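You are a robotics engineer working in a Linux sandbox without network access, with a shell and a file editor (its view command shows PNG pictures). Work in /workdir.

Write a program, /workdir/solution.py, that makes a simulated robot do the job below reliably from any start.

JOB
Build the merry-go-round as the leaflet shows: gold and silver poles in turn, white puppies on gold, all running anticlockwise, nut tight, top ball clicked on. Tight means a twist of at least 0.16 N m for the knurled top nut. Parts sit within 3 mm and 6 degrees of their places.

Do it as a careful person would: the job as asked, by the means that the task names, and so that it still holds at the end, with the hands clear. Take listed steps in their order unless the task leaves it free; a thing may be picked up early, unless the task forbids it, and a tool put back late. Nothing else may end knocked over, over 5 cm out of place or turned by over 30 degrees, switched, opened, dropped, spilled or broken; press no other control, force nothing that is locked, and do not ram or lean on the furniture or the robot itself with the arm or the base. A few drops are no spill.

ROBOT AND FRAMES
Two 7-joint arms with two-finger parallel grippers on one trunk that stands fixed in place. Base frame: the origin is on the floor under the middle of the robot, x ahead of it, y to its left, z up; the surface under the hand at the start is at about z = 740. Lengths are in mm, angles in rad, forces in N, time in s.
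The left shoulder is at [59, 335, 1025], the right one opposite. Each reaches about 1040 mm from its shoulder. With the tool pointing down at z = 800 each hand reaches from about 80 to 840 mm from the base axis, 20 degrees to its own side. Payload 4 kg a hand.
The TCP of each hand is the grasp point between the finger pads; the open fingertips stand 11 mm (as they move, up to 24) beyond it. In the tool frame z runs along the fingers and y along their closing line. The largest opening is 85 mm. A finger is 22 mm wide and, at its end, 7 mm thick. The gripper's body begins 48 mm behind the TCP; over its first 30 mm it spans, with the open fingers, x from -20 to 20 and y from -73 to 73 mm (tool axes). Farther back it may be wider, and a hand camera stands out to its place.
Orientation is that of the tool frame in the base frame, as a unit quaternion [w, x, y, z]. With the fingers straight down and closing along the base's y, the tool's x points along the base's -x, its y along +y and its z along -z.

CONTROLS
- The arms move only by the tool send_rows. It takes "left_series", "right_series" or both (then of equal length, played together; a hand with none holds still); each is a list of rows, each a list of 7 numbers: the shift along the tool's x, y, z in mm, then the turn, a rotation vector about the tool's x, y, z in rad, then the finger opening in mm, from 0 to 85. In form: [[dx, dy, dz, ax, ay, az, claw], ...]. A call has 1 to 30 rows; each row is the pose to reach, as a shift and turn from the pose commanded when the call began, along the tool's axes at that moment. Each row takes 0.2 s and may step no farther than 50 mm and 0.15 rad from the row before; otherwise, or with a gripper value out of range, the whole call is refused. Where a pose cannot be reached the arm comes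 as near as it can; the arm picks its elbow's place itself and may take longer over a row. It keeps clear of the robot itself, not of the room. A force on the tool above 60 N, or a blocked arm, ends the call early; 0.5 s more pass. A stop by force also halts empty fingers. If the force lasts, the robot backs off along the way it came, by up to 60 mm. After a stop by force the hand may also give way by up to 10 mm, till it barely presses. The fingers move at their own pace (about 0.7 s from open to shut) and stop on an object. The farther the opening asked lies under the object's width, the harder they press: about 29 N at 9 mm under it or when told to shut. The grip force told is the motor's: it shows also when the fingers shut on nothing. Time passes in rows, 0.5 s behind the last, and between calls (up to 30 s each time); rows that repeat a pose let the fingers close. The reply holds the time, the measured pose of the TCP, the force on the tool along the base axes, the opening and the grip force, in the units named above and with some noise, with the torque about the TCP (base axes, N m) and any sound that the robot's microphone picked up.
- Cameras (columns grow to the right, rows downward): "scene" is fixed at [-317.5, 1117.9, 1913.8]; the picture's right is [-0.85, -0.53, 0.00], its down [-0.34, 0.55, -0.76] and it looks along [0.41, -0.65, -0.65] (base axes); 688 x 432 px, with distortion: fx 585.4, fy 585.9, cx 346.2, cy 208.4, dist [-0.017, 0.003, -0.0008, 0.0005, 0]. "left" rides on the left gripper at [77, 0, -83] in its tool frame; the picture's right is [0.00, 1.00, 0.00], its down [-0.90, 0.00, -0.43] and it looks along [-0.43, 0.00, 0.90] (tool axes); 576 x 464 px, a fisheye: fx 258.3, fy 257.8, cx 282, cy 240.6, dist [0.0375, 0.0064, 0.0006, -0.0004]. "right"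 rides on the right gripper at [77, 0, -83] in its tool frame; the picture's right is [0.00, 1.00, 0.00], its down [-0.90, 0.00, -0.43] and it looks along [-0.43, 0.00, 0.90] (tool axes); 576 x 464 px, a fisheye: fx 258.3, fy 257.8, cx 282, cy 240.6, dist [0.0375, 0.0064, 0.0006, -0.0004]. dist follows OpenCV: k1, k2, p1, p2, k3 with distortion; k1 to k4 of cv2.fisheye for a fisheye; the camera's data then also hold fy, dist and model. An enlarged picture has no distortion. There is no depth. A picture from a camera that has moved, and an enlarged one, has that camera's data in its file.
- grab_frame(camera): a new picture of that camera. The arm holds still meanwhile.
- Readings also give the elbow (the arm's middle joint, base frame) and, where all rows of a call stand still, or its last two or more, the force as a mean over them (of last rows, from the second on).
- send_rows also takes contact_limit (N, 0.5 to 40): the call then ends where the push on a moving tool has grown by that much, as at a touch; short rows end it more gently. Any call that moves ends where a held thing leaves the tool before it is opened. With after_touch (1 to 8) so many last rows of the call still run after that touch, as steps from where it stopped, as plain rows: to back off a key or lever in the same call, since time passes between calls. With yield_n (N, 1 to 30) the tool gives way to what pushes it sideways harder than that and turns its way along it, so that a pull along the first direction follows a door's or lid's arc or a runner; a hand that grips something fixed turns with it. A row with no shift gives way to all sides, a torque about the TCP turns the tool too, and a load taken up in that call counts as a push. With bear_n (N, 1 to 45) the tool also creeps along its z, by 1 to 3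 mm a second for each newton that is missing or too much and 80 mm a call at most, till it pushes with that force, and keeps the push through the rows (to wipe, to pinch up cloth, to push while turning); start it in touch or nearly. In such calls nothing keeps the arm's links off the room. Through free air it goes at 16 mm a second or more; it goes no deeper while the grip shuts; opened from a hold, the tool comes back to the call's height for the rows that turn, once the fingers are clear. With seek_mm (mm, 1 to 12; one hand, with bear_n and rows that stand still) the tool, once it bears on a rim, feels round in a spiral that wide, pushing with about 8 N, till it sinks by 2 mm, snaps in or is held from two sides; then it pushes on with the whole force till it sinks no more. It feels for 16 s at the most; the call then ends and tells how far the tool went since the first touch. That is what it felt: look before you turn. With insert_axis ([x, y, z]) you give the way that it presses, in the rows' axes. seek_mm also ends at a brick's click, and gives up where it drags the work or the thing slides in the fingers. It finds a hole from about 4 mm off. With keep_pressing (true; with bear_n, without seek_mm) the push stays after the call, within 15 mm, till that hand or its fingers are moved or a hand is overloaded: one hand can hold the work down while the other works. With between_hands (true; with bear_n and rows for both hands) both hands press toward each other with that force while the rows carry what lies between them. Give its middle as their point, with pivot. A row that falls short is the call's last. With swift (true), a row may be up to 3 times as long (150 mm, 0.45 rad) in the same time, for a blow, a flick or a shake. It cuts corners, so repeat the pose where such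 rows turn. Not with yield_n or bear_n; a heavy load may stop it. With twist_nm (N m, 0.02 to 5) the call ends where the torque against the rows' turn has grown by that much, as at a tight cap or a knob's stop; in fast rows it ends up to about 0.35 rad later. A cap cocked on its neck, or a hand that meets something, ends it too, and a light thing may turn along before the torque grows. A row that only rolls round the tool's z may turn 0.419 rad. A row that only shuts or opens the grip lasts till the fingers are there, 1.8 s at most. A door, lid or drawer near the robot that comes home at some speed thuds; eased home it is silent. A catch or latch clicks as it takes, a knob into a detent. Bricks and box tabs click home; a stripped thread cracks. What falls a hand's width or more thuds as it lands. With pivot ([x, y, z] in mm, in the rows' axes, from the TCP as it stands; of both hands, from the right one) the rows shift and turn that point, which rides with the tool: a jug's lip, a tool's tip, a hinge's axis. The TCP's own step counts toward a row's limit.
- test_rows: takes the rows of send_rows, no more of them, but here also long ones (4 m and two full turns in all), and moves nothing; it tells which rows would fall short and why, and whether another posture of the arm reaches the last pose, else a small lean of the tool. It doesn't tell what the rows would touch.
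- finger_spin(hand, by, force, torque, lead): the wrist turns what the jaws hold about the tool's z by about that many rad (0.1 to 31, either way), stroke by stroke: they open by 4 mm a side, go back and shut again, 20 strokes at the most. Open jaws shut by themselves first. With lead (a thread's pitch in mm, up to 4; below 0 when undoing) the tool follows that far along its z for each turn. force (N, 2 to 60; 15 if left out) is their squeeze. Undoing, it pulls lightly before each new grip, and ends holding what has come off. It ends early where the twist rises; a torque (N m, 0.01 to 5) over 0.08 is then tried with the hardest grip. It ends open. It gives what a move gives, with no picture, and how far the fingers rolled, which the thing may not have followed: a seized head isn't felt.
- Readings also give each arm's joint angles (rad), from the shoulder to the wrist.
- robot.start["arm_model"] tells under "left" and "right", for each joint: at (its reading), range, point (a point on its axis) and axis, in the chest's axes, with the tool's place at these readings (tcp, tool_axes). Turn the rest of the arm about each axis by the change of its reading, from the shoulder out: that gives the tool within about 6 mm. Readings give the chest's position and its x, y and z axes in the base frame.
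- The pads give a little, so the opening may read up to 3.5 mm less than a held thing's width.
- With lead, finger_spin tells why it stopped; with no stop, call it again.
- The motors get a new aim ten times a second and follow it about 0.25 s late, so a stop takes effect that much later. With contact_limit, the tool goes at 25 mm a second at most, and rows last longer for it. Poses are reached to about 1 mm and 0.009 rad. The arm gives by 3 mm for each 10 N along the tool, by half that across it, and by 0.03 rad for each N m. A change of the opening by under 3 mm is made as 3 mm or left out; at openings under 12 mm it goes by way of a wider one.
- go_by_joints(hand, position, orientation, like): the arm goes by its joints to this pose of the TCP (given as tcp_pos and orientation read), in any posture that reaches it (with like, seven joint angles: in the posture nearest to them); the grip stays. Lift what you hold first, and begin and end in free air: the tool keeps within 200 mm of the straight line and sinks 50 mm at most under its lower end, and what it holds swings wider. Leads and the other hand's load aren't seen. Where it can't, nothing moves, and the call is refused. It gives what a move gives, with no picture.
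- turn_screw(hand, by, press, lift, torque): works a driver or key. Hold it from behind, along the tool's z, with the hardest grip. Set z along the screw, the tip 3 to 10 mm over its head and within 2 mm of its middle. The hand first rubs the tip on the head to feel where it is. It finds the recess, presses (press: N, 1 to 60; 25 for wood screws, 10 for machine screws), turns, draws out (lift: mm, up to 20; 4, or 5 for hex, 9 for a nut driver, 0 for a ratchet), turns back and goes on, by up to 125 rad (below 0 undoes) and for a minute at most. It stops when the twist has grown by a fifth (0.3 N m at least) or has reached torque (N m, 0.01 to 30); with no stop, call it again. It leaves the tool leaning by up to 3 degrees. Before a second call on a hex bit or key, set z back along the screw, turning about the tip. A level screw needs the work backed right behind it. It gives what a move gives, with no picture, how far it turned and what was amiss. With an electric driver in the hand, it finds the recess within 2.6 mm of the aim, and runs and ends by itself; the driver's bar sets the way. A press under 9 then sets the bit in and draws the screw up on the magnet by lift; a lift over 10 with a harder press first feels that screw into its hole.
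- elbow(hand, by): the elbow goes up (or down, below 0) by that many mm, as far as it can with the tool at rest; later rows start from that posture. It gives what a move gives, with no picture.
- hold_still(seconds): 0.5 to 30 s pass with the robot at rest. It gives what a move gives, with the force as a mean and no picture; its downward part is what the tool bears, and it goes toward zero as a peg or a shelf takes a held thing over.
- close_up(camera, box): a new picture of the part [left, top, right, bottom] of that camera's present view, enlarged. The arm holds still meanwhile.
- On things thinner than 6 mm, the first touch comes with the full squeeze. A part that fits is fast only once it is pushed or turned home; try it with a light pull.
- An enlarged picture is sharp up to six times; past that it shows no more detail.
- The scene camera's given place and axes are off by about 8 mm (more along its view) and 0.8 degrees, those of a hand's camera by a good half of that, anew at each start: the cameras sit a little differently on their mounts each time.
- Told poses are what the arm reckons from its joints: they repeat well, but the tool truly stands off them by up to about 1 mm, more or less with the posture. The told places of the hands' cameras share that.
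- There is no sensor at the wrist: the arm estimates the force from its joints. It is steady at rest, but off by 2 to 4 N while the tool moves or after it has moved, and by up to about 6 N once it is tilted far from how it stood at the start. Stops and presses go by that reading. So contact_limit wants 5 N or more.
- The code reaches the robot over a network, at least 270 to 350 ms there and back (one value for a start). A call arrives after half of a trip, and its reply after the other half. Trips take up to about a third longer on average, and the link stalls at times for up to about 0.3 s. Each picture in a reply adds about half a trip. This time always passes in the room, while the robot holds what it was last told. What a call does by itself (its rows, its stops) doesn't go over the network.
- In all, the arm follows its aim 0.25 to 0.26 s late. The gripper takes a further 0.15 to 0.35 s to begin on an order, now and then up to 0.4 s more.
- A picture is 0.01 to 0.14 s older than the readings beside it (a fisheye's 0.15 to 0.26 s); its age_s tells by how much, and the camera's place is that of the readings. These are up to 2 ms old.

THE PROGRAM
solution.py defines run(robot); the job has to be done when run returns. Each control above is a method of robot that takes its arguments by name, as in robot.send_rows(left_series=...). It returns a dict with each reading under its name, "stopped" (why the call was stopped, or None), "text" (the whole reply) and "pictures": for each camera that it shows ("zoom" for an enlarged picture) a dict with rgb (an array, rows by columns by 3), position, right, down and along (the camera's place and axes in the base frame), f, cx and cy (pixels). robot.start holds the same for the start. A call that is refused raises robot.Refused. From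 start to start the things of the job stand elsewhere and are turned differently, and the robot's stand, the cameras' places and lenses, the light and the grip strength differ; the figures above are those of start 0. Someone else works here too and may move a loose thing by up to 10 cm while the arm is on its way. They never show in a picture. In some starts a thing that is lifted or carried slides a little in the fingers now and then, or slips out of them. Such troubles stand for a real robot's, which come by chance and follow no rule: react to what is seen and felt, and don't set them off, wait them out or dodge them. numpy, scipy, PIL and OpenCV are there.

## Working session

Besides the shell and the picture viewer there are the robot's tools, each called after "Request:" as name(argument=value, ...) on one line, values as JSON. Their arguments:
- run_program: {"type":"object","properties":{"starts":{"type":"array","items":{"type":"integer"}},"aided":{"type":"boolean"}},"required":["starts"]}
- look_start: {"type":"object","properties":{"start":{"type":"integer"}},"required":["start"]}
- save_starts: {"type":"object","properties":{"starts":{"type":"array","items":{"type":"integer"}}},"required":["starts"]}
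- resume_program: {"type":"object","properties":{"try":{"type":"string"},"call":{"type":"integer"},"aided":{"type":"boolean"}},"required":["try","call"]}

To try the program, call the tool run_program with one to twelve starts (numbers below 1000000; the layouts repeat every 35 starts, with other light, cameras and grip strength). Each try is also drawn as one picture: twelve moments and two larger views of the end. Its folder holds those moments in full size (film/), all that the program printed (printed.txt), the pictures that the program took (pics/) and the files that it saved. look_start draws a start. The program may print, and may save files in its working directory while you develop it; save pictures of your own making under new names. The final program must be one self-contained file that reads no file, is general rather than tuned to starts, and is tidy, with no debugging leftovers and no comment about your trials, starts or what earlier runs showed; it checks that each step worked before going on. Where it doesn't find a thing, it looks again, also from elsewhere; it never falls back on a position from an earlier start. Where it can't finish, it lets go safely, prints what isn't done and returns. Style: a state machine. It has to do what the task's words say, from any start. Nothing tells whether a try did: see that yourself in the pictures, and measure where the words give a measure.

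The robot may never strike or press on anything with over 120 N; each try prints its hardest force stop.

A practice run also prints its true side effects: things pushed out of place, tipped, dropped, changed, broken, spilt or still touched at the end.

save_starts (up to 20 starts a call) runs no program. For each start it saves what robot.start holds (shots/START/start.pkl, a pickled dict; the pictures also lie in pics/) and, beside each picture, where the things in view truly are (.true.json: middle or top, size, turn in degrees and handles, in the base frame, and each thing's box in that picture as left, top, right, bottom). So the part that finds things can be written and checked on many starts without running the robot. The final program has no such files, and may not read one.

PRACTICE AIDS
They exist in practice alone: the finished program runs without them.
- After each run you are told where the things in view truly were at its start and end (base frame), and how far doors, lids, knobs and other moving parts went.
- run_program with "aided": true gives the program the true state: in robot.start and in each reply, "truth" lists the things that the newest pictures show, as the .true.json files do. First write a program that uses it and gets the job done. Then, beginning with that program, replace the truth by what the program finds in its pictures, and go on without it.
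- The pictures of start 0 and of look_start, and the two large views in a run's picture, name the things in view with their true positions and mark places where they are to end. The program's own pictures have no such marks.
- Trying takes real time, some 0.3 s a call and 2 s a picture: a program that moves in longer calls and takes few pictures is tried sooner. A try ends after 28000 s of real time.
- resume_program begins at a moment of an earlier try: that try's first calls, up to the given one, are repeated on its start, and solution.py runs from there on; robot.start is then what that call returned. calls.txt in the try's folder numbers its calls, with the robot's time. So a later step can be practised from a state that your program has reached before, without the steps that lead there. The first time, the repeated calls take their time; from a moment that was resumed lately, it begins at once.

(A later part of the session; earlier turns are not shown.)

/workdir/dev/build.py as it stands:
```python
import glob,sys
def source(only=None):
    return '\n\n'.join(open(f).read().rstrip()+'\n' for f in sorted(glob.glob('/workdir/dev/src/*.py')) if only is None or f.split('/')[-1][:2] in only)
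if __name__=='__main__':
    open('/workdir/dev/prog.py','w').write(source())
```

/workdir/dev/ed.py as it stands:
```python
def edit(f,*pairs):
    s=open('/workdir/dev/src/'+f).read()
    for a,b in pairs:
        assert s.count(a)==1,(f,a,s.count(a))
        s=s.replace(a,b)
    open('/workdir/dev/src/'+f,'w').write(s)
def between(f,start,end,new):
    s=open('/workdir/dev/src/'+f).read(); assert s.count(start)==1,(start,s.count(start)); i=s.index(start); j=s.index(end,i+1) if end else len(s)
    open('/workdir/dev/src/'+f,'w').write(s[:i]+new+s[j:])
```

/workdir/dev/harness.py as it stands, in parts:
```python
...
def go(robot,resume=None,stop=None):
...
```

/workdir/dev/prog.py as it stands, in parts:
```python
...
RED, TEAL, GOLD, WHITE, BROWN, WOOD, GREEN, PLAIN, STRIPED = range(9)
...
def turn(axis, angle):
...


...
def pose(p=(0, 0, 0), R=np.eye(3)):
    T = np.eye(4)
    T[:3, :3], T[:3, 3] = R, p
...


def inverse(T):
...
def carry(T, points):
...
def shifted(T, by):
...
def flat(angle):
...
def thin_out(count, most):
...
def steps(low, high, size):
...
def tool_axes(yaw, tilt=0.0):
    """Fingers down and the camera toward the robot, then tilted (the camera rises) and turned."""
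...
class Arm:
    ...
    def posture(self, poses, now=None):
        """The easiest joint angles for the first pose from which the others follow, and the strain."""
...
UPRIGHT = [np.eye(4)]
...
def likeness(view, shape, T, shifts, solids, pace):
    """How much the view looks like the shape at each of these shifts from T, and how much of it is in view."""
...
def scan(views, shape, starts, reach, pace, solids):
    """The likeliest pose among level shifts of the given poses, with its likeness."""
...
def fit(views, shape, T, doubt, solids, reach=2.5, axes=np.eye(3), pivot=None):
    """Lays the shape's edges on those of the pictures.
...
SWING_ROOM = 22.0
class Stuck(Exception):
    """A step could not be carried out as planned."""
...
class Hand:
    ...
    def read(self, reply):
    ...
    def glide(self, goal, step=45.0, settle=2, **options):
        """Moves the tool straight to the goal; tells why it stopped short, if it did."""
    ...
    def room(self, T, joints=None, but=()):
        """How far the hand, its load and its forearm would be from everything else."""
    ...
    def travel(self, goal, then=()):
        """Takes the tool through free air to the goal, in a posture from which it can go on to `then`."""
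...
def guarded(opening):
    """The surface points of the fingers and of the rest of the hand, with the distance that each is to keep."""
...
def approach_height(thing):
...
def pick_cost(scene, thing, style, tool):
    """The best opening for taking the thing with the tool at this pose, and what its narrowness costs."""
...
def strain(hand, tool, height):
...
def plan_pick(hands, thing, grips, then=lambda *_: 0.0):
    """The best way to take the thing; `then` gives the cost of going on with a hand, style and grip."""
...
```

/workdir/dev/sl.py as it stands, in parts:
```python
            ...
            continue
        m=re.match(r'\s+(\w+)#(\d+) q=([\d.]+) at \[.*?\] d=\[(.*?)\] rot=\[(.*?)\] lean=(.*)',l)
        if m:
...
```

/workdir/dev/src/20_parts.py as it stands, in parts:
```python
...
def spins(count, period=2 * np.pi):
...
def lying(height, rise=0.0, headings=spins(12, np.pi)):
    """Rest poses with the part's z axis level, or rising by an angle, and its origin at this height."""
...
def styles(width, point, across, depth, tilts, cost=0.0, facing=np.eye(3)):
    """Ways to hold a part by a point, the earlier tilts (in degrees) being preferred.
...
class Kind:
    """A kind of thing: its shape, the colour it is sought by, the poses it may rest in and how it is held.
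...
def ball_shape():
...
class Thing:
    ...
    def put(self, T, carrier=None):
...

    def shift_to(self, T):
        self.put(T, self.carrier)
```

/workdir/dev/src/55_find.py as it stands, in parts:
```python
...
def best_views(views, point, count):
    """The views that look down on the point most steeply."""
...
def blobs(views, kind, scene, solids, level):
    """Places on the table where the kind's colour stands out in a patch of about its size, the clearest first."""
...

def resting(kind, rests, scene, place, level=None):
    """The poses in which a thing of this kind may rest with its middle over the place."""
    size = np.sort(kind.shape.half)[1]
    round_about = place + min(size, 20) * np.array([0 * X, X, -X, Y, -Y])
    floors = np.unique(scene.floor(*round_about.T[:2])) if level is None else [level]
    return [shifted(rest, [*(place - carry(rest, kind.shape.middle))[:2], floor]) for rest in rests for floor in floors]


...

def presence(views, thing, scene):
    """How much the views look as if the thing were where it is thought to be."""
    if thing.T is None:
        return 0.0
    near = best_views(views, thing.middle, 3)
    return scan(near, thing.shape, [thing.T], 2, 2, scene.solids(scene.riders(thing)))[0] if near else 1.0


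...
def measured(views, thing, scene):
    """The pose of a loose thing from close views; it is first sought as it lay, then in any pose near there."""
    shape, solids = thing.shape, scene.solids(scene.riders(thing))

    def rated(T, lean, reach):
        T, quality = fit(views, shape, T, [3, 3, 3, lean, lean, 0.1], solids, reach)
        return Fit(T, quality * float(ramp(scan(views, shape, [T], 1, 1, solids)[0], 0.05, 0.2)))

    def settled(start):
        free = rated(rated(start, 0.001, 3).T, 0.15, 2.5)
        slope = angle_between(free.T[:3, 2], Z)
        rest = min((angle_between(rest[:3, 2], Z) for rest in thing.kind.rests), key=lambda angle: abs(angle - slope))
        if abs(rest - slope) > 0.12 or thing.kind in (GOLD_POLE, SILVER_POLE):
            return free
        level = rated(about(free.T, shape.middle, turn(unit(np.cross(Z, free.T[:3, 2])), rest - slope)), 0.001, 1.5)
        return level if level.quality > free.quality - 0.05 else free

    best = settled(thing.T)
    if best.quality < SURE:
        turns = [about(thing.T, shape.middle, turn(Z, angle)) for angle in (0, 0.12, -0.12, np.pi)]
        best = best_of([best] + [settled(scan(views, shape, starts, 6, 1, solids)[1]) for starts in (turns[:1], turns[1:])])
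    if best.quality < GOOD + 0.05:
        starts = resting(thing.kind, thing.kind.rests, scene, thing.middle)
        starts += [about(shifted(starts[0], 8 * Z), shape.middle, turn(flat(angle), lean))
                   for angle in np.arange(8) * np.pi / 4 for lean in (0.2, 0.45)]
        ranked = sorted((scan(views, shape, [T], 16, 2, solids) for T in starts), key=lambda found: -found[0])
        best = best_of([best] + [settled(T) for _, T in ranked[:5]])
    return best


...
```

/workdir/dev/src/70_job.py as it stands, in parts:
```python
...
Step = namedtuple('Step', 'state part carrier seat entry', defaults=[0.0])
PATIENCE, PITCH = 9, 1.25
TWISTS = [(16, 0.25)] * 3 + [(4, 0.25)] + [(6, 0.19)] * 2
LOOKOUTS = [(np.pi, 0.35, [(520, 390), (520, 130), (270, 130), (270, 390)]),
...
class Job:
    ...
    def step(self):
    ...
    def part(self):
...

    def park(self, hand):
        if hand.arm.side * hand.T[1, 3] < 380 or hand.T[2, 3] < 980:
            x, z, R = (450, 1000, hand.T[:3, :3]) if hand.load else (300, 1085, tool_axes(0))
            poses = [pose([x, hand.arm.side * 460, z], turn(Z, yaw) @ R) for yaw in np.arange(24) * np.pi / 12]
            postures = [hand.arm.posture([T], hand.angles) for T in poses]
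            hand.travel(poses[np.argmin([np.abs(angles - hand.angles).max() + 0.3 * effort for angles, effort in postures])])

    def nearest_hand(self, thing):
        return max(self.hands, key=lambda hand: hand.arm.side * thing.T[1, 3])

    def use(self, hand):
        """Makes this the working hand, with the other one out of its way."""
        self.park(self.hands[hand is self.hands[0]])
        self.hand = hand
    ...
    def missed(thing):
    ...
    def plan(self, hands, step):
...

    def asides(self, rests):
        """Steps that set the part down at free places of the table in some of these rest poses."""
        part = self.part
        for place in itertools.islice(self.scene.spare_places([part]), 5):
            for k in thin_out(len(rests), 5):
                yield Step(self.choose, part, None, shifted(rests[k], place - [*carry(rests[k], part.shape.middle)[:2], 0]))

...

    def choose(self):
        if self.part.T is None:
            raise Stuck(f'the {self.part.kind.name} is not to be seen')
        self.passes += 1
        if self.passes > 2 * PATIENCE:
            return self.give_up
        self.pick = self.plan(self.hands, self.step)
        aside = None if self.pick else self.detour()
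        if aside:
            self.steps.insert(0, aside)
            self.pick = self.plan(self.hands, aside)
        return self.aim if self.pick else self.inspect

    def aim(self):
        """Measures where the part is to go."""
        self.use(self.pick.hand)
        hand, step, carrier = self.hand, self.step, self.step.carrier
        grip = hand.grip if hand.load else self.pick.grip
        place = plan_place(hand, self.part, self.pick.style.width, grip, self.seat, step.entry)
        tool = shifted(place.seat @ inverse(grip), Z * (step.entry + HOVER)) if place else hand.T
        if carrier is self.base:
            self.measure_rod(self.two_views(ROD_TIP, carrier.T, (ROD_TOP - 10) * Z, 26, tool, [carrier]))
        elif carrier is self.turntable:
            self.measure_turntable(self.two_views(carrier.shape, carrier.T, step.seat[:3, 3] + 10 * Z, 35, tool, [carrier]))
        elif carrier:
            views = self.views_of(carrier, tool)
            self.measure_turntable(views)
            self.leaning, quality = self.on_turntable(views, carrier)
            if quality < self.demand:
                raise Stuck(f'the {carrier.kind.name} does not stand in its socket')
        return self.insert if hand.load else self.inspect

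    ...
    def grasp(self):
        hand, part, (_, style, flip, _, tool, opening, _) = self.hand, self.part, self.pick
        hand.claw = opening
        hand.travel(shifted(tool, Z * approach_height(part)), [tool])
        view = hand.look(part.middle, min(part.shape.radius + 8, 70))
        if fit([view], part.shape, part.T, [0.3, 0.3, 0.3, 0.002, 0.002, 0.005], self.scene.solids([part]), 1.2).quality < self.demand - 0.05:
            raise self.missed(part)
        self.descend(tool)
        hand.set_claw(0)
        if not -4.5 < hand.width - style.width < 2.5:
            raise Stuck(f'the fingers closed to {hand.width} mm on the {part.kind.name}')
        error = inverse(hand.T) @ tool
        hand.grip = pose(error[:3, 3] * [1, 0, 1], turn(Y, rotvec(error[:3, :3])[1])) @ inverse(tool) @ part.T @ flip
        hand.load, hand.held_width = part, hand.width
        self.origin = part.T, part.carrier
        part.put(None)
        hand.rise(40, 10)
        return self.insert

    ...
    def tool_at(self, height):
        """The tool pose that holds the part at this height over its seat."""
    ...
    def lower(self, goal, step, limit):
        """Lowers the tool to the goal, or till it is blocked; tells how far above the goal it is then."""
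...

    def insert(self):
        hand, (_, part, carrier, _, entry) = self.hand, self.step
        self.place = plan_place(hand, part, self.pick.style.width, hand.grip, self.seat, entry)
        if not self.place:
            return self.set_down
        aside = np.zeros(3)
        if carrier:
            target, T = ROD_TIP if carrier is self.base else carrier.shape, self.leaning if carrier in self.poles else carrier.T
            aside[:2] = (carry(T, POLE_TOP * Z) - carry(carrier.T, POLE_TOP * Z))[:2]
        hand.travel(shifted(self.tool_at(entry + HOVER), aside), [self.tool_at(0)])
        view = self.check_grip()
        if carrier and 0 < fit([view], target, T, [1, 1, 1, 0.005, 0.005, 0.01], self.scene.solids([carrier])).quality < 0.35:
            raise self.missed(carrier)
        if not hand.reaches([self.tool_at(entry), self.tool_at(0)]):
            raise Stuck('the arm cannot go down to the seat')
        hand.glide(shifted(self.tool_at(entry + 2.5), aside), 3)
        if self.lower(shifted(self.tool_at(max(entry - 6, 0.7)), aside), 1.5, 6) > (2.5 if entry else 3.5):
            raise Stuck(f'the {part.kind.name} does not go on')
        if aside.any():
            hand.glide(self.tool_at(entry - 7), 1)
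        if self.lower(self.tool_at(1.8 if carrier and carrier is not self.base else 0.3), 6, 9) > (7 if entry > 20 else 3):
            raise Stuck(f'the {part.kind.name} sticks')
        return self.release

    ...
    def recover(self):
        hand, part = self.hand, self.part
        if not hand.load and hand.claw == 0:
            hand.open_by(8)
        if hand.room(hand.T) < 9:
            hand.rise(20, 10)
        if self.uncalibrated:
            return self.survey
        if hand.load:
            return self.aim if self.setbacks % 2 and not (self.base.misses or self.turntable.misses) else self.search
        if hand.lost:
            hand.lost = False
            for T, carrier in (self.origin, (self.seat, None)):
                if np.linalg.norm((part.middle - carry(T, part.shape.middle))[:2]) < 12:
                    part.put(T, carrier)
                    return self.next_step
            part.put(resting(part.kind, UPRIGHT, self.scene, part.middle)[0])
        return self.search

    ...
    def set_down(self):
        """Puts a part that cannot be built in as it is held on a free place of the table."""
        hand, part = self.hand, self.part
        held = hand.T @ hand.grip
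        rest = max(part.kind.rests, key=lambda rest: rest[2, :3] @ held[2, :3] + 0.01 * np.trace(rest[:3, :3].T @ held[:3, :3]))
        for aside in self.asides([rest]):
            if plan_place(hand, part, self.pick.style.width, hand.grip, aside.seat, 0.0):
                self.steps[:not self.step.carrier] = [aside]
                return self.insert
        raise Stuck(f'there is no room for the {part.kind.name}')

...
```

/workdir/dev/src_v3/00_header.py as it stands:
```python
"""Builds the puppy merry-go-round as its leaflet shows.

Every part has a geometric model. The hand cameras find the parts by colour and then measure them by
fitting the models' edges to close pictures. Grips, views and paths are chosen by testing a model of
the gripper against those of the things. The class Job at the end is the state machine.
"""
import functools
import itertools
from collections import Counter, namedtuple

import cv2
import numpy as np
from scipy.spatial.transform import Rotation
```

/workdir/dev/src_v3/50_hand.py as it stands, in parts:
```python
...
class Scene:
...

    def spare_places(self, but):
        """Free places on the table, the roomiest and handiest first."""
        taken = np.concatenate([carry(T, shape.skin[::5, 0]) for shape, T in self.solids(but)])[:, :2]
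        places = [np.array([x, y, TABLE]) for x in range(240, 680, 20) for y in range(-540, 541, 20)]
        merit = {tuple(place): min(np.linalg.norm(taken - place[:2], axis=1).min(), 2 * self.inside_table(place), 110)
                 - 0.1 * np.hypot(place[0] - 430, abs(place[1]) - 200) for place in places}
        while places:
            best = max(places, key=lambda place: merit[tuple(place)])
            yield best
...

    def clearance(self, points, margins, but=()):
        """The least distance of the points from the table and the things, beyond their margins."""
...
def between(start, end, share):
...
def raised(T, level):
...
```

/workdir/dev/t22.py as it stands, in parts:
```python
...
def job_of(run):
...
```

```bash
cd /workdir/dev; cat > /tmp/e2.py <<'EOF'
import sys; sys.path.insert(0,'/workdir/dev')
from ed import *
between('55_find.py',"def resting(","def presence(",'''def resting(shape, rests, place, floors):
    """The poses in which a thing may rest on one of these floors with its middle over the place."""
    return [shifted(rest, [*(place - carry(rest, shape.middle))[:2], floor]) for rest in rests for floor in floors]


def sightings(views, thing, scene, but, level=None):
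    """Poses in which the thing may lie, on this level if it is known, the likeliest first with their likeness."""
    shape, solids = thing.shape, scene.solids(but)
    size = np.sort(shape.half)[1]
    pace, found = np.clip(size / 8, 2, 8), []
    for place in blobs(views, thing.kind, scene, solids, level):
        near = best_views(views, place, 3 if size < 50 else 5)
        for floor in (scene.floors(place, 20) if level is None else [level]) if near else ():
            start = scan(near, shape, resting(shape, thing.kind.usual_rests, place, [floor]), max(0.7 * size, 12), pace, solids)[1]
            T, quality = fit(near, shape, start, [5, 5, 3, 0.005, 0.005, 0.1], solids, 1.5 * pace)
            T = raised(T, start[2, 3])
            borne = level is not None or floor in scene.floors(carry(T, shape.middle), 6)
            if borne and (size > 50 or scene.clearance(carry(T, shape.skin[:, 0]), np.zeros(len(shape.skin)), but) > -7):
                found.append((scan(near, shape, [T], 2, 2, solids)[0] * (0.5 + 0.5 * quality), T))
    return sorted(found, key=lambda sighting: -sighting[0])


''')
edit('55_find.py',
("starts = resting(thing.kind, thing.kind.rests, scene, thing.middle)","starts = resting(shape, thing.kind.rests, thing.middle, scene.floors(thing.middle, 12))"))
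edit('50_hand.py',
("""    def spare_places(""","""    def floors(self, place, reach):
        \"\"\"The heights that the floor has within this reach of the place.\"\"\"
        return np.unique(self.floor(*(place + reach * np.array([0 * X, X, -X, Y, -Y])).T[:2]))

    def spare_places("""))
edit('70_job.py',
("resting(part.kind, UPRIGHT, self.scene, part.middle)[0]","resting(part.shape, UPRIGHT, part.middle, self.scene.floors(part.middle, 0))[0]"))
EOF
python3 /tmp/e2.py; python3 build.py; export FRESH=1; (python3 t22.py 025_start{35,37,38,39,41,43} > /tmp/a.txt 2>&1 &) ; python3 t22.py 025_start{44,45,46,47,48,51} > /tmp/b.txt 2>&1; sleep 20; cat /tmp/a.txt /tmp/b.txt | sed 's/pole:r[-0-9.]* //g'
```

```text
== 025_start35 [('bearing ring', ([269, -253, 763], 0)), ('drum', ([219, -63, 763], 90)), ('spacer', ([269, -207, 775], 0)), ('top ball', ([305, -392, 752], 77)), ('nut', ([420, -348, 764], 0)), ('bead', ([411, -402, 748], 0))]
 ring*:l6.1(8s) ring:l-0.0 turn:l0.5 drum:r4.1 spac:r3.3 pupp:l4.3 pupp:l5.2 pupp:l6.4 pupp:r9.8 pupp:l6.3 pupp:l5.6 cano:r0.8 bead:r-0.0 nut:r-0.1 ball:r1.1
== 025_start37 [('bearing ring', ([369, -302, 763], 0)), ('drum', ([337, -117, 763], 90)), ('spacer', ([370, -257, 775], 0)), ('top ball', ([567, -401, 774], 0)), ('nut', ([387, -451, 746], 0)), ('bead', ([480, -443, 748], 0))]
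 ring*:l6.7(6s) ring:l-0.4 turn:l0.5 drum:l2.7 spac:r2.2 pupp:l4.4 pupp:l3.4 pupp:l5.3 pupp:l6.1 pupp:l5.4 pupp:l7.0 cano:r0.6 bead:r-0.4 nut:r-0.4 ball:r-0.6
== 025_start38 [('bearing ring', ([321, -353, 762], 0)), ('drum', ([324, -167, 763], 90)), ('spacer', ([321, -306, 775], 0)), ('top ball', ([527, -451, 770], 77)), ('nut', ([321, -501, 746], 0)), ('bead', ([468, -442, 766], 0))]
 ring*:l7.6(6s) ring:l-0.2 turn:l0.8 drum:l2.9 spac:r3.4 pupp:l4.9 pupp:l4.1 pupp:r5.9 pupp:r6.5 pupp:r7.5 pupp:l7.0 cano:r0.0 bead:r-0.7 nut:r-0.4 ball:r-0.2
== 025_start39 [('bearing ring', ([419, -252, 763], 0)), ('drum', ([421, -64, 763], 90)), ('spacer', ([419, -206, 774], 0)), ('top ball', ([543, -414, 752], 77)), ('nut', ([478, -397, 746], 0)), ('bead', ([429, -380, 748], 0))]
 ring:r2.5 turn:l0.3 drum:r2.5 spac:r2.0 pupp:l3.3 pupp:l3.5 pupp:l4.4 pupp:l4.2 pupp:l4.6 pupp:l6.7 cano:r1.3 bead:r0.5 nut:r-0.1 ball:r0.3
== 025_start41 [('bearing ring', ([319, -203, 763], 0)), ('drum', ([319, -100, 780], 0)), ('spacer', ([319, -157, 774], 0)), ('top ball', ([425, -287, 774], 0)), ('nut', ([397, -360, 746], 0)), ('bead', ([452, -359, 748], 0))]
 ring:l9.1 turn:l0.3 drum:r2.9 spac:r2.9 pupp:l4.3 pupp:l4.0 pupp:l4.1 pupp:l5.8 pupp:l5.2 pupp:l5.2 cano:r1.4 bead:r0.4 nut:r0.5 ball:r0.3
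== 025_start43 [('bearing ring', ([369, -253, 763], 0)), ('drum', ([408, -69, 763], 90)), ('spacer', ([369, -207, 774], 0)), ('top ball', ([510, -385, 752], 77)), ('nut', ([414, -377, 746], 0)), ('bead', ([369, -297, 766], 0))]
 ring*:l6.2(6s) ring:l-0.6 turn:l0.4 drum:r3.1 spac:r2.3 pupp:l4.6 pupp:l3.0 pupp:l4.9 pupp:l4.8 pupp:l5.5 pupp:l5.0 cano:r0.9 bead:r1.0 nut:r0.0 ball:r1.5
== 025_start44 [('bearing ring', ([271, -304, 762], 0)), ('drum', ([264, -122, 763], 90)), ('spacer', ([270, -258, 774], 0)), ('top ball', ([285, -398, 770], 77)), ('nut', ([470, -426, 746], 0)), ('bead', ([271, -348, 766], 0))]
 ring*:l7.2(6s) ring:l0.1 turn:l0.7 drum:l3.2 spac:r3.7 pupp:l5.0 pupp:l5.6 pupp:l6.7 pupp:l6.4 pupp:l7.5 pupp:l5.6 cano:r0.3 bead:r3.7 nut:r-0.8 ball:r4.1
== 025_start45 [('bearing ring', ([419, -303, 762], 0)), ('drum', ([384, -118, 763], 90)), ('spacer', ([419, -257, 775], 0)), ('top ball', ([561, -434, 752], 77)), ('nut', ([492, -454, 746], 0)), ('bead', ([559, -463, 748], 0))]
 ring:r1.7 turn:l0.5 drum:r2.2 spac:r1.8 pupp:l4.5 pupp:l3.4 pupp:l4.7 pupp:l5.8 pupp:l4.9 pupp:l6.8 cano:r1.0 bead:r-0.3 nut:r-0.5 ball*:r4.7(10s) ball:r2.5
== 025_start46 [('bearing ring', ([319, -303, 762], 0)), ('drum', ([318, -121, 763], 90)), ('spacer', ([319, -257, 775], 0)), ('top ball', ([445, -442, 756], 0)), ('nut', ([320, -387, 764], 0)), ('bead', ([354, -429, 748], 0))]
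 ring*:l6.8(6s) ring:l-0.4 turn:l0.6 drum:l2.8 spac:r2.8 pupp:l4.4 pupp:l3.8 pupp:r6.5 pupp:l5.4 pupp:r6.2 pupp:l6.5 cano:r0.4 bead:r0.4 nut:r1.0 ball:r-0.8
== 025_start47 [('bearing ring', ([269, -203, 763], 0)), ('drum', ([269, -101, 780], 0)), ('spacer', ([269, -157, 775], 0)), ('top ball', ([384, -367, 752], 77)), ('nut', ([297, -330, 746], 0)), ('bead', ([467, -304, 766], 0))]
 ring*:l6.8(12s) ring:l1.3 turn:l0.3 drum:r3.2 spac:r3.2 pupp:l4.1 pupp:l5.6 pupp:l5.3 pupp:r10.9 pupp:l5.8 pupp:l5.4 cano:r1.3 bead:r0.4 nut:r2.8 ball:r1.0
== 025_start48 [('bearing ring', ([267, -202, 762], 0)), ('drum', ([264, -99, 780], 0)), ('spacer', ([265, -157, 774], 0)), ('top ball', ([432, -364, 752], 77)), ('nut', ([382, -365, 746], 0)), ('bead', ([332, -364, 748], 0))]
 ring*:l5.6(8s) ring:l0.2 turn:l0.5 drum:r3.4 spac:r3.4 pupp:l4.4 pupp:l6.2 pupp:l6.2 pupp:r11.3 pupp:l6.3 pupp:l7.2 cano:r1.2 bead:r1.7 nut:r0.4 ball:r0.4
== 025_start51 [('bearing ring', ([271, -252, 762], 0)), ('drum', ([213, -101, 763], 90)), ('spacer', ([270, -205, 774], 0)), ('top ball', ([265, -378, 752], 77)), ('nut', ([320, -396, 746], 0)), ('bead', ([273, -318, 766], 0))]
Traceback (most recent call last):
  File "/workdir/dev/t22.py", line 30, in <module>
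    p=job.pick; line+=f" {part.kind.name.split()[-1][:4]}{'' if job.step.carrier else '*'}:{p.hand.side[0]}{p.cost:.1f}"+(f'({time.time()-t:.0f}s)' if time.time()-t>4 else '')
                                                                                            ^^^^^^
AttributeError: 'NoneType' object has no attribute 'hand'
```

```bash
cd /workdir/dev; cat > /tmp/e2.py <<'EOF'
import sys; sys.path.insert(0,'/workdir/dev')
from ed import *
between('70_job.py',"    def asides(","    def choose(",'''    def asides(self, part, rests):
        """Steps that set a part down at free places of the table in some of these rest poses."""
        for place in itertools.islice(self.scene.spare_places([part]), 5):
            for k in thin_out(len(rests), 5):
                yield Step(self.choose, part, None, shifted(rests[k], place - [*carry(rests[k], part.shape.middle)[:2], 0]))

    def removal(self, part):
        """A step that takes a part, as it lies, to where it has room; or None."""
        nearest = max(rest[2, :3] @ part.T[2, :3] for rest in part.kind.rests)
        rests = [rest for rest in part.kind.rests if rest[2, :3] @ part.T[2, :3] > nearest - 0.01]
        return next((aside for aside in self.asides(part, rests) if self.plan(self.hands, aside)), None)

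    def detour(self):
        """A step that helps a part on that cannot go straight to its seat; or None.

        The part is set down so that it can be taken anew, or a neighbour that hems it in is taken away.
        """
        part = self.part
        if not plan_pick(self.hands, part, part.kind.grips):
            neighbours = [other for other in self.small if other is not part and other.T is not None and other.carrier is not self.base
                          and np.linalg.norm(other.middle - part.middle) < 80]
            for other in neighbours:
                with other.supposed(None):
                    helps = plan_pick(self.hands, part, part.kind.grips)
                if helps and (aside := self.removal(other)):
                    return aside
            return None
        for aside in self.asides(part, [rest for rest in part.kind.rests if (rest[2, 2] > 0.9) != (part in self.poles)]):
            with part.supposed(aside.seat):
                onward = self.plan(self.hands, self.step)
            if onward and self.plan(self.hands, aside):
                return aside
        return self.removal(part)

''')
edit('70_job.py',("for aside in self.asides([rest]):","for aside in self.asides(part, [rest]):"))
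edit('20_parts.py',("""    def shift_to(self, T):
        self.put(T, self.carrier)
""","""    def shift_to(self, T):
        self.put(T, self.carrier)

    @contextlib.contextmanager
    def supposed(self, T):
        \"\"\"Lets the thing be elsewhere while a plan is tried.\"\"\"
        truth = self.carrier, self.offset
        self.put(T)
        yield
        self.carrier, self.offset = truth
"""))
edit('00_header.py',("import functools\n","import contextlib\nimport functools\n"))
EOF
python3 /tmp/e2.py; python3 build.py; python3 - <<'EOF'
s=open('t22.py').read()
s=s.replace("""        p=job.pick; line""","""        if not job.pick: line+=f' !!{part.kind.name}'; part.put(job.seat,job.step.carrier); job.steps.pop(0); continue
        p=job.pick; part=job.part; line""")
open('t22.py','w').write(s)
EOF
python3 t22.py 025_start51 025_start45 | sed 's/pole:r[-0-9.]* //g'
```

```text
== 025_start51 [('bearing ring', ([271, -252, 762], 0)), ('drum', ([213, -101, 763], 90)), ('spacer', ([270, -205, 774], 0)), ('top ball', ([265, -378, 752], 77)), ('nut', ([320, -396, 746], 0)), ('bead', ([273, -318, 766], 0))]
 ring*:l8.5(8s) ring:r0.4 turn:l0.6 drum:l4.7 spac:r3.3 pupp:l4.6 pupp:l4.1 pupp:l6.0 pupp:l6.0 pupp:r9.2 pupp:l5.5 cano:r0.7 bead:r3.9 nut:r1.2 !!top ball
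== 025_start45 [('bearing ring', ([419, -303, 762], 0)), ('drum', ([384, -118, 763], 90)), ('spacer', ([419, -257, 775], 0)), ('top ball', ([561, -434, 752], 77)), ('nut', ([492, -454, 746], 0)), ('bead', ([559, -463, 748], 0))]
 ring:r1.7 turn:l0.5 drum:r2.2 spac:r1.8 pupp:l4.5 pupp:l3.4 pupp:l4.7 pupp:l5.8 pupp:l4.9 pupp:l6.8 cano:r1.0 bead:r-0.3 nut:r-0.5 ball*:r4.7(11s) ball:r2.5
```

```bash
cd /workdir/dev; cat > /tmp/t.py <<'EOF'
import sys; sys.path.insert(0,'/workdir/dev')
from t22 import *
job,d=job_of('025_start51'); sc=job.scene
while job.part.kind is not BALL:
    job.part.put(job.seat,job.step.carrier); job.steps.pop(0)
t=job.part; print(t.T)
for st in t.kind.grips:
  for side in t.kind.sides:
    tool=t.T@side@inverse(st.grip)
    if tool[2,2]<-0.45 and abs(tool[2,1])<0.3:
        c=pick_cost(sc,t,st,tool); s=[round(strain(h,tool,approach_height(t)),1) for h in job.hands]
        if st.width>30 or np.isfinite(c[0]): print(st.width,tool[:3,2].round(2).tolist(),tool[:3,1].round(2).tolist(),c,s,[round(sc.clearance(carry(tool,p),m,[t]),1) for p,m in guarded(round(st.width+6))])
print(plan_pick(job.hands,t,t.kind.grips))
EOF
python3 /tmp/t.py
```

```text
[[   0.2   -0.3    0.9  249.9]
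 [   0.1    0.9    0.3 -382.9]
 [  -1.    -0.     0.2  748.2]
 [   0.     0.     0.     1. ]]
32.1 [0.41, -0.77, -0.49] [0.91, 0.33, 0.23] (inf, None) [np.float64(4.5), np.float64(inf)] [np.float64(-4.7), np.float64(-27.9)]
32.1 [0.4, -0.61, -0.69] [0.91, 0.33, 0.23] (inf, None) [np.float64(4.1), np.float64(inf)] [np.float64(-2.8), np.float64(0.8)]
32.1 [0.36, -0.4, -0.84] [0.91, 0.33, 0.23] (inf, None) [np.float64(inf), np.float64(inf)] [np.float64(-0.9), np.float64(12.0)]
32.1 [0.3, -0.17, -0.94] [0.91, 0.33, 0.23] (np.float64(0.5293582461588342), 46.1) [np.float64(inf), np.float64(inf)] [np.float64(1.1), np.float64(21.0)]
32.1 [0.22, 0.08, -0.97] [0.91, 0.33, 0.23] (np.float64(0.2254626455845197), 46.1) [np.float64(inf), np.float64(inf)] [np.float64(2.5), np.float64(28.2)]
32.1 [0.12, 0.32, -0.94] [0.91, 0.33, 0.23] (np.float64(0.2254626455845197), 46.1) [np.float64(inf), np.float64(inf)] [np.float64(1.1), 30]
32.1 [0.02, 0.54, -0.84] [0.91, 0.33, 0.23] (inf, None) [np.float64(inf), np.float64(1.6)] [np.float64(-0.9), np.float64(24.8)]
32.1 [-0.09, 0.72, -0.69] [0.91, 0.33, 0.23] (inf, None) [np.float64(inf), np.float64(1.0)] [np.float64(-2.8), np.float64(14.9)]
32.1 [-0.19, 0.85, -0.49] [0.91, 0.33, 0.23] (inf, None) [np.float64(inf), np.float64(1.0)] [np.float64(-4.1), np.float64(4.2)]
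32.1 [0.41, -0.77, -0.49] [-0.91, -0.33, -0.23] (inf, None) [np.float64(4.2), np.float64(inf)] [np.float64(-4.7), np.float64(-2.8)]
32.1 [0.4, -0.61, -0.69] [-0.91, -0.33, -0.23] (inf, None) [np.float64(3.6), np.float64(inf)] [np.float64(-2.8), np.float64(2.0)]
32.1 [0.36, -0.4, -0.84] [-0.91, -0.33, -0.23] (inf, None) [np.float64(inf), np.float64(inf)] [np.float64(-0.9), np.float64(12.0)]
32.1 [0.3, -0.17, -0.94] [-0.91, -0.33, -0.23] (np.float64(0.5293582461588342), 46.1) [np.float64(inf), np.float64(inf)] [np.float64(1.1), np.float64(21.0)]
32.1 [0.22, 0.08, -0.97] [-0.91, -0.33, -0.23] (np.float64(0.2254626455845197), 46.1) [np.float64(inf), np.float64(inf)] [np.float64(2.5), np.float64(28.2)]
32.1 [0.12, 0.32, -0.94] [-0.91, -0.33, -0.23] (np.float64(0.2254626455845197), 46.1) [np.float64(inf), np.float64(inf)] [np.float64(1.1), 30]
32.1 [0.02, 0.54, -0.84] [-0.91, -0.33, -0.23] (inf, None) [np.float64(inf), np.float64(2.0)] [np.float64(-0.9), np.float64(24.8)]
32.1 [-0.09, 0.72, -0.69] [-0.91, -0.33, -0.23] (inf, None) [np.float64(inf), np.float64(1.1)] [np.float64(-2.8), np.float64(7.1)]
32.1 [-0.19, 0.85, -0.49] [-0.91, -0.33, -0.23] (inf, None) [np.float64(inf), np.float64(0.9)] [np.float64(-4.1), np.float64(-27.9)]
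None
```

```bash
cd /workdir/dev; cat > /tmp/e2.py <<'EOF'
import sys; sys.path.insert(0,'/workdir/dev')
from ed import *
between('20_parts.py',"BALL = Kind(","POLE_TIP_GRIPS",'''ENDWISE = [style for sign in (1, -1) for width, depth, roll, cost in ((32.1, 4, np.pi / 2, 4), (33.2, 7, np.pi / 2 - 0.235, 6))
           for style in styles(width, 15.7 * Z, 0, depth, (0,), cost, turn(X, sign * roll))]
BALL = Kind('top ball', ball_shape(), RED, UPRIGHT + lying(8.2, 0.235, spins(18)), styles(25, 19.5 * Z, 0, 7, (0,))
            + styles(25, 19.5 * Z, 0, 4, (38, -38, 57, -57), 0.3) + styles(25, 19.5 * Z, 0, 7, (76, -76), 0.3) + ENDWISE)
''')
EOF
python3 /tmp/e2.py; python3 build.py; python3 t22.py 025_start51 | sed 's/pole:r[-0-9.]* //g'; sed -i 's/lean=(\.\*)/lean=(\\S*)/' sl.py; cat > ../solution.py <<'EOF'
import sys; sys.path.insert(0,'/workdir/dev')
import harness
def run(robot):
    harness.go(robot)
EOF
free -m
```

```text
== 025_start51 [('bearing ring', ([271, -252, 762], 0)), ('drum', ([213, -101, 763], 90)), ('spacer', ([270, -205, 774], 0)), ('top ball', ([265, -378, 752], 77)), ('nut', ([320, -396, 746], 0)), ('bead', ([273, -318, 766], 0))]
 ring*:l8.5(7s) ring:r0.4 turn:l0.6 drum:l4.7 spac:r3.3 pupp:l4.6 pupp:l4.1 pupp:l6.0 pupp:l6.0 pupp:r9.2 pupp:l5.5 cano:r0.7 bead:r3.9 nut:r1.2 ball*:l15.1(7s) ball:r0.8
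               total        used        free      shared  buff/cache   available
Mem:            3984         372        3530          13         310        3611
Swap:              0           0           0
```

```bash
cd /workdir/dev; cat > /tmp/e2.py <<'EOF'
import sys; sys.path.insert(0,'/workdir/dev')
from ed import *
between('70_job.py',"    def park(","    def nearest_hand(",'''    def park(self, hand):
        """Takes a hand to its own side; with a load it stays low."""
        if hand.arm.side * hand.T[1, 3] < 380 or (hand.T[2, 3] < 980 and not hand.load):
            x, levels, R = (450, range(850, 1050, 30), hand.T[:3, :3]) if hand.load else (300, [1085], tool_axes(0))
            for z in levels:
                poses = [pose([x, hand.arm.side * 440 + hand.arm.side * 20 * (not hand.load), z], turn(Z, yaw) @ R) for yaw in np.arange(24) * np.pi / 12]
                postures = [hand.arm.posture([T], hand.angles) for T in poses]
                best = poses[np.argmin([np.abs(angles - hand.angles).max() + 0.3 * effort for angles, effort in postures])]
                if hand.room(best) > SWING_ROOM:
                    break
            hand.travel(best)

'''.replace("hand.arm.side * 440 + hand.arm.side * 20 * (not hand.load)","hand.arm.side * 460"))
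edit('70_job.py',
("""1.2).quality < self.demand - 0.05:
            raise self.missed(part)""","""1.2).quality < self.demand - 0.05:
            raise Stuck(f'the {part.kind.name} does not lie as it was measured')"""),
("""        hand.glide(shifted(self.tool_at(entry + 2.5), aside), 3)
        if self.lower(shifted(self.tool_at(max(entry - 6, 0.7)), aside), 1.5, 6) > (2.5 if entry else 3.5):
            raise Stuck(f'the {part.kind.name} does not go on')
        if aside.any():
            hand.glide(self.tool_at(entry - 7), 1)
""","""        if carrier:
            self.engage(aside)
"""),
("""    def insert(self):""","""    def engage(self, aside):
        \"\"\"Brings peg and hole together, which is expected so far beside the seat; where they butt, it feels round.\"\"\"
        hand, entry = self.hand, self.step.entry
        depth = min(6, entry - 0.7)
        for offset in FEELERS[:19 if self.setbacks else 7]:
            hand.glide(shifted(self.tool_at(entry + 2.5), aside + offset), 3, 0)
            short = self.lower(shifted(self.tool_at(entry - depth), aside + offset), 1.5, 6)
            if short < 2.5:
                hand.grip = inverse(hand.T) @ shifted(hand.T @ hand.grip, -offset)
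                if aside.any():
                    hand.glide(self.tool_at(entry - 7), 1)
                return
            hand.glide(shifted(hand.T, 5 * Z), 3, 0)
            if short > depth + 2:
                break
        raise Stuck(f'the {self.part.kind.name} does not go on')

    def insert(self):"""),
("""        if self.lower(self.tool_at(1.8 if carrier and carrier is not self.base else 0.3), 6, 9) > (7 if entry > 20 else 3):""",
"""        else:
            hand.glide(self.tool_at(4), 3, 0, contact_limit=8)
        if self.lower(self.tool_at(1.8 if carrier and carrier is not self.base else 0.3), 6 if carrier else 1.5, 9) > (7 if entry > 20 else 3.5):"""),
("""TWISTS = ""","""FEELERS = [0 * X] + [radius * flat(angle) for radius, count in ((2.4, 6), (4.6, 12)) for angle in np.arange(count) * 2 * np.pi / count]
TWISTS = """),
("""            part.put(resting(part.shape, UPRIGHT, part.middle, self.scene.floors(part.middle, 0))[0])
        return self.search
""","""            part.put(resting(part.shape, UPRIGHT, part.middle, self.scene.floors(part.middle, 0))[0])
            return self.search
        amiss = part.T is None or any(thing.misses for thing in self.scene.things)
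        return self.search if amiss or self.setbacks % 2 == 0 else self.next_step
"""),
)
EOF
python3 /tmp/e2.py; python3 build.py; grep -n "def insert" -A 26 src/70_job.py; python3 -c "import prog"
```

```text
385:    def insert(self):
386-        hand, (_, part, carrier, _, entry) = self.hand, self.step
387-        self.place = plan_place(hand, part, self.pick.style.width, hand.grip, self.seat, entry)
388-        if not self.place:
389-            return self.set_down
390-        aside = np.zeros(3)
391-        if carrier:
392-            target, T = ROD_TIP if carrier is self.base else carrier.shape, self.leaning if carrier in self.poles else carrier.T
393-            aside[:2] = (carry(T, POLE_TOP * Z) - carry(carrier.T, POLE_TOP * Z))[:2]
394-        hand.travel(shifted(self.tool_at(entry + HOVER), aside), [self.tool_at(0)])
395-        view = self.check_grip()
396-        if carrier and 0 < fit([view], target, T, [1, 1, 1, 0.005, 0.005, 0.01], self.scene.solids([carrier])).quality < 0.35:
397-            raise self.missed(carrier)
398-        if not hand.reaches([self.tool_at(entry), self.tool_at(0)]):
399-            raise Stuck('the arm cannot go down to the seat')
400-        if carrier:
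401-            self.engage(aside)
402-        else:
403-            hand.glide(self.tool_at(4), 3, 0, contact_limit=8)
404-        if self.lower(self.tool_at(1.8 if carrier and carrier is not self.base else 0.3), 6 if carrier else 1.5, 9) > (7 if entry > 20 else 3.5):
405-            raise Stuck(f'the {part.kind.name} sticks')
406-        return self.release
407-
408-    def release(self):
409-        hand, step = self.hand, self.step
410-        hand.unload()
411-        hand.set_claw(self.place.opening)
```

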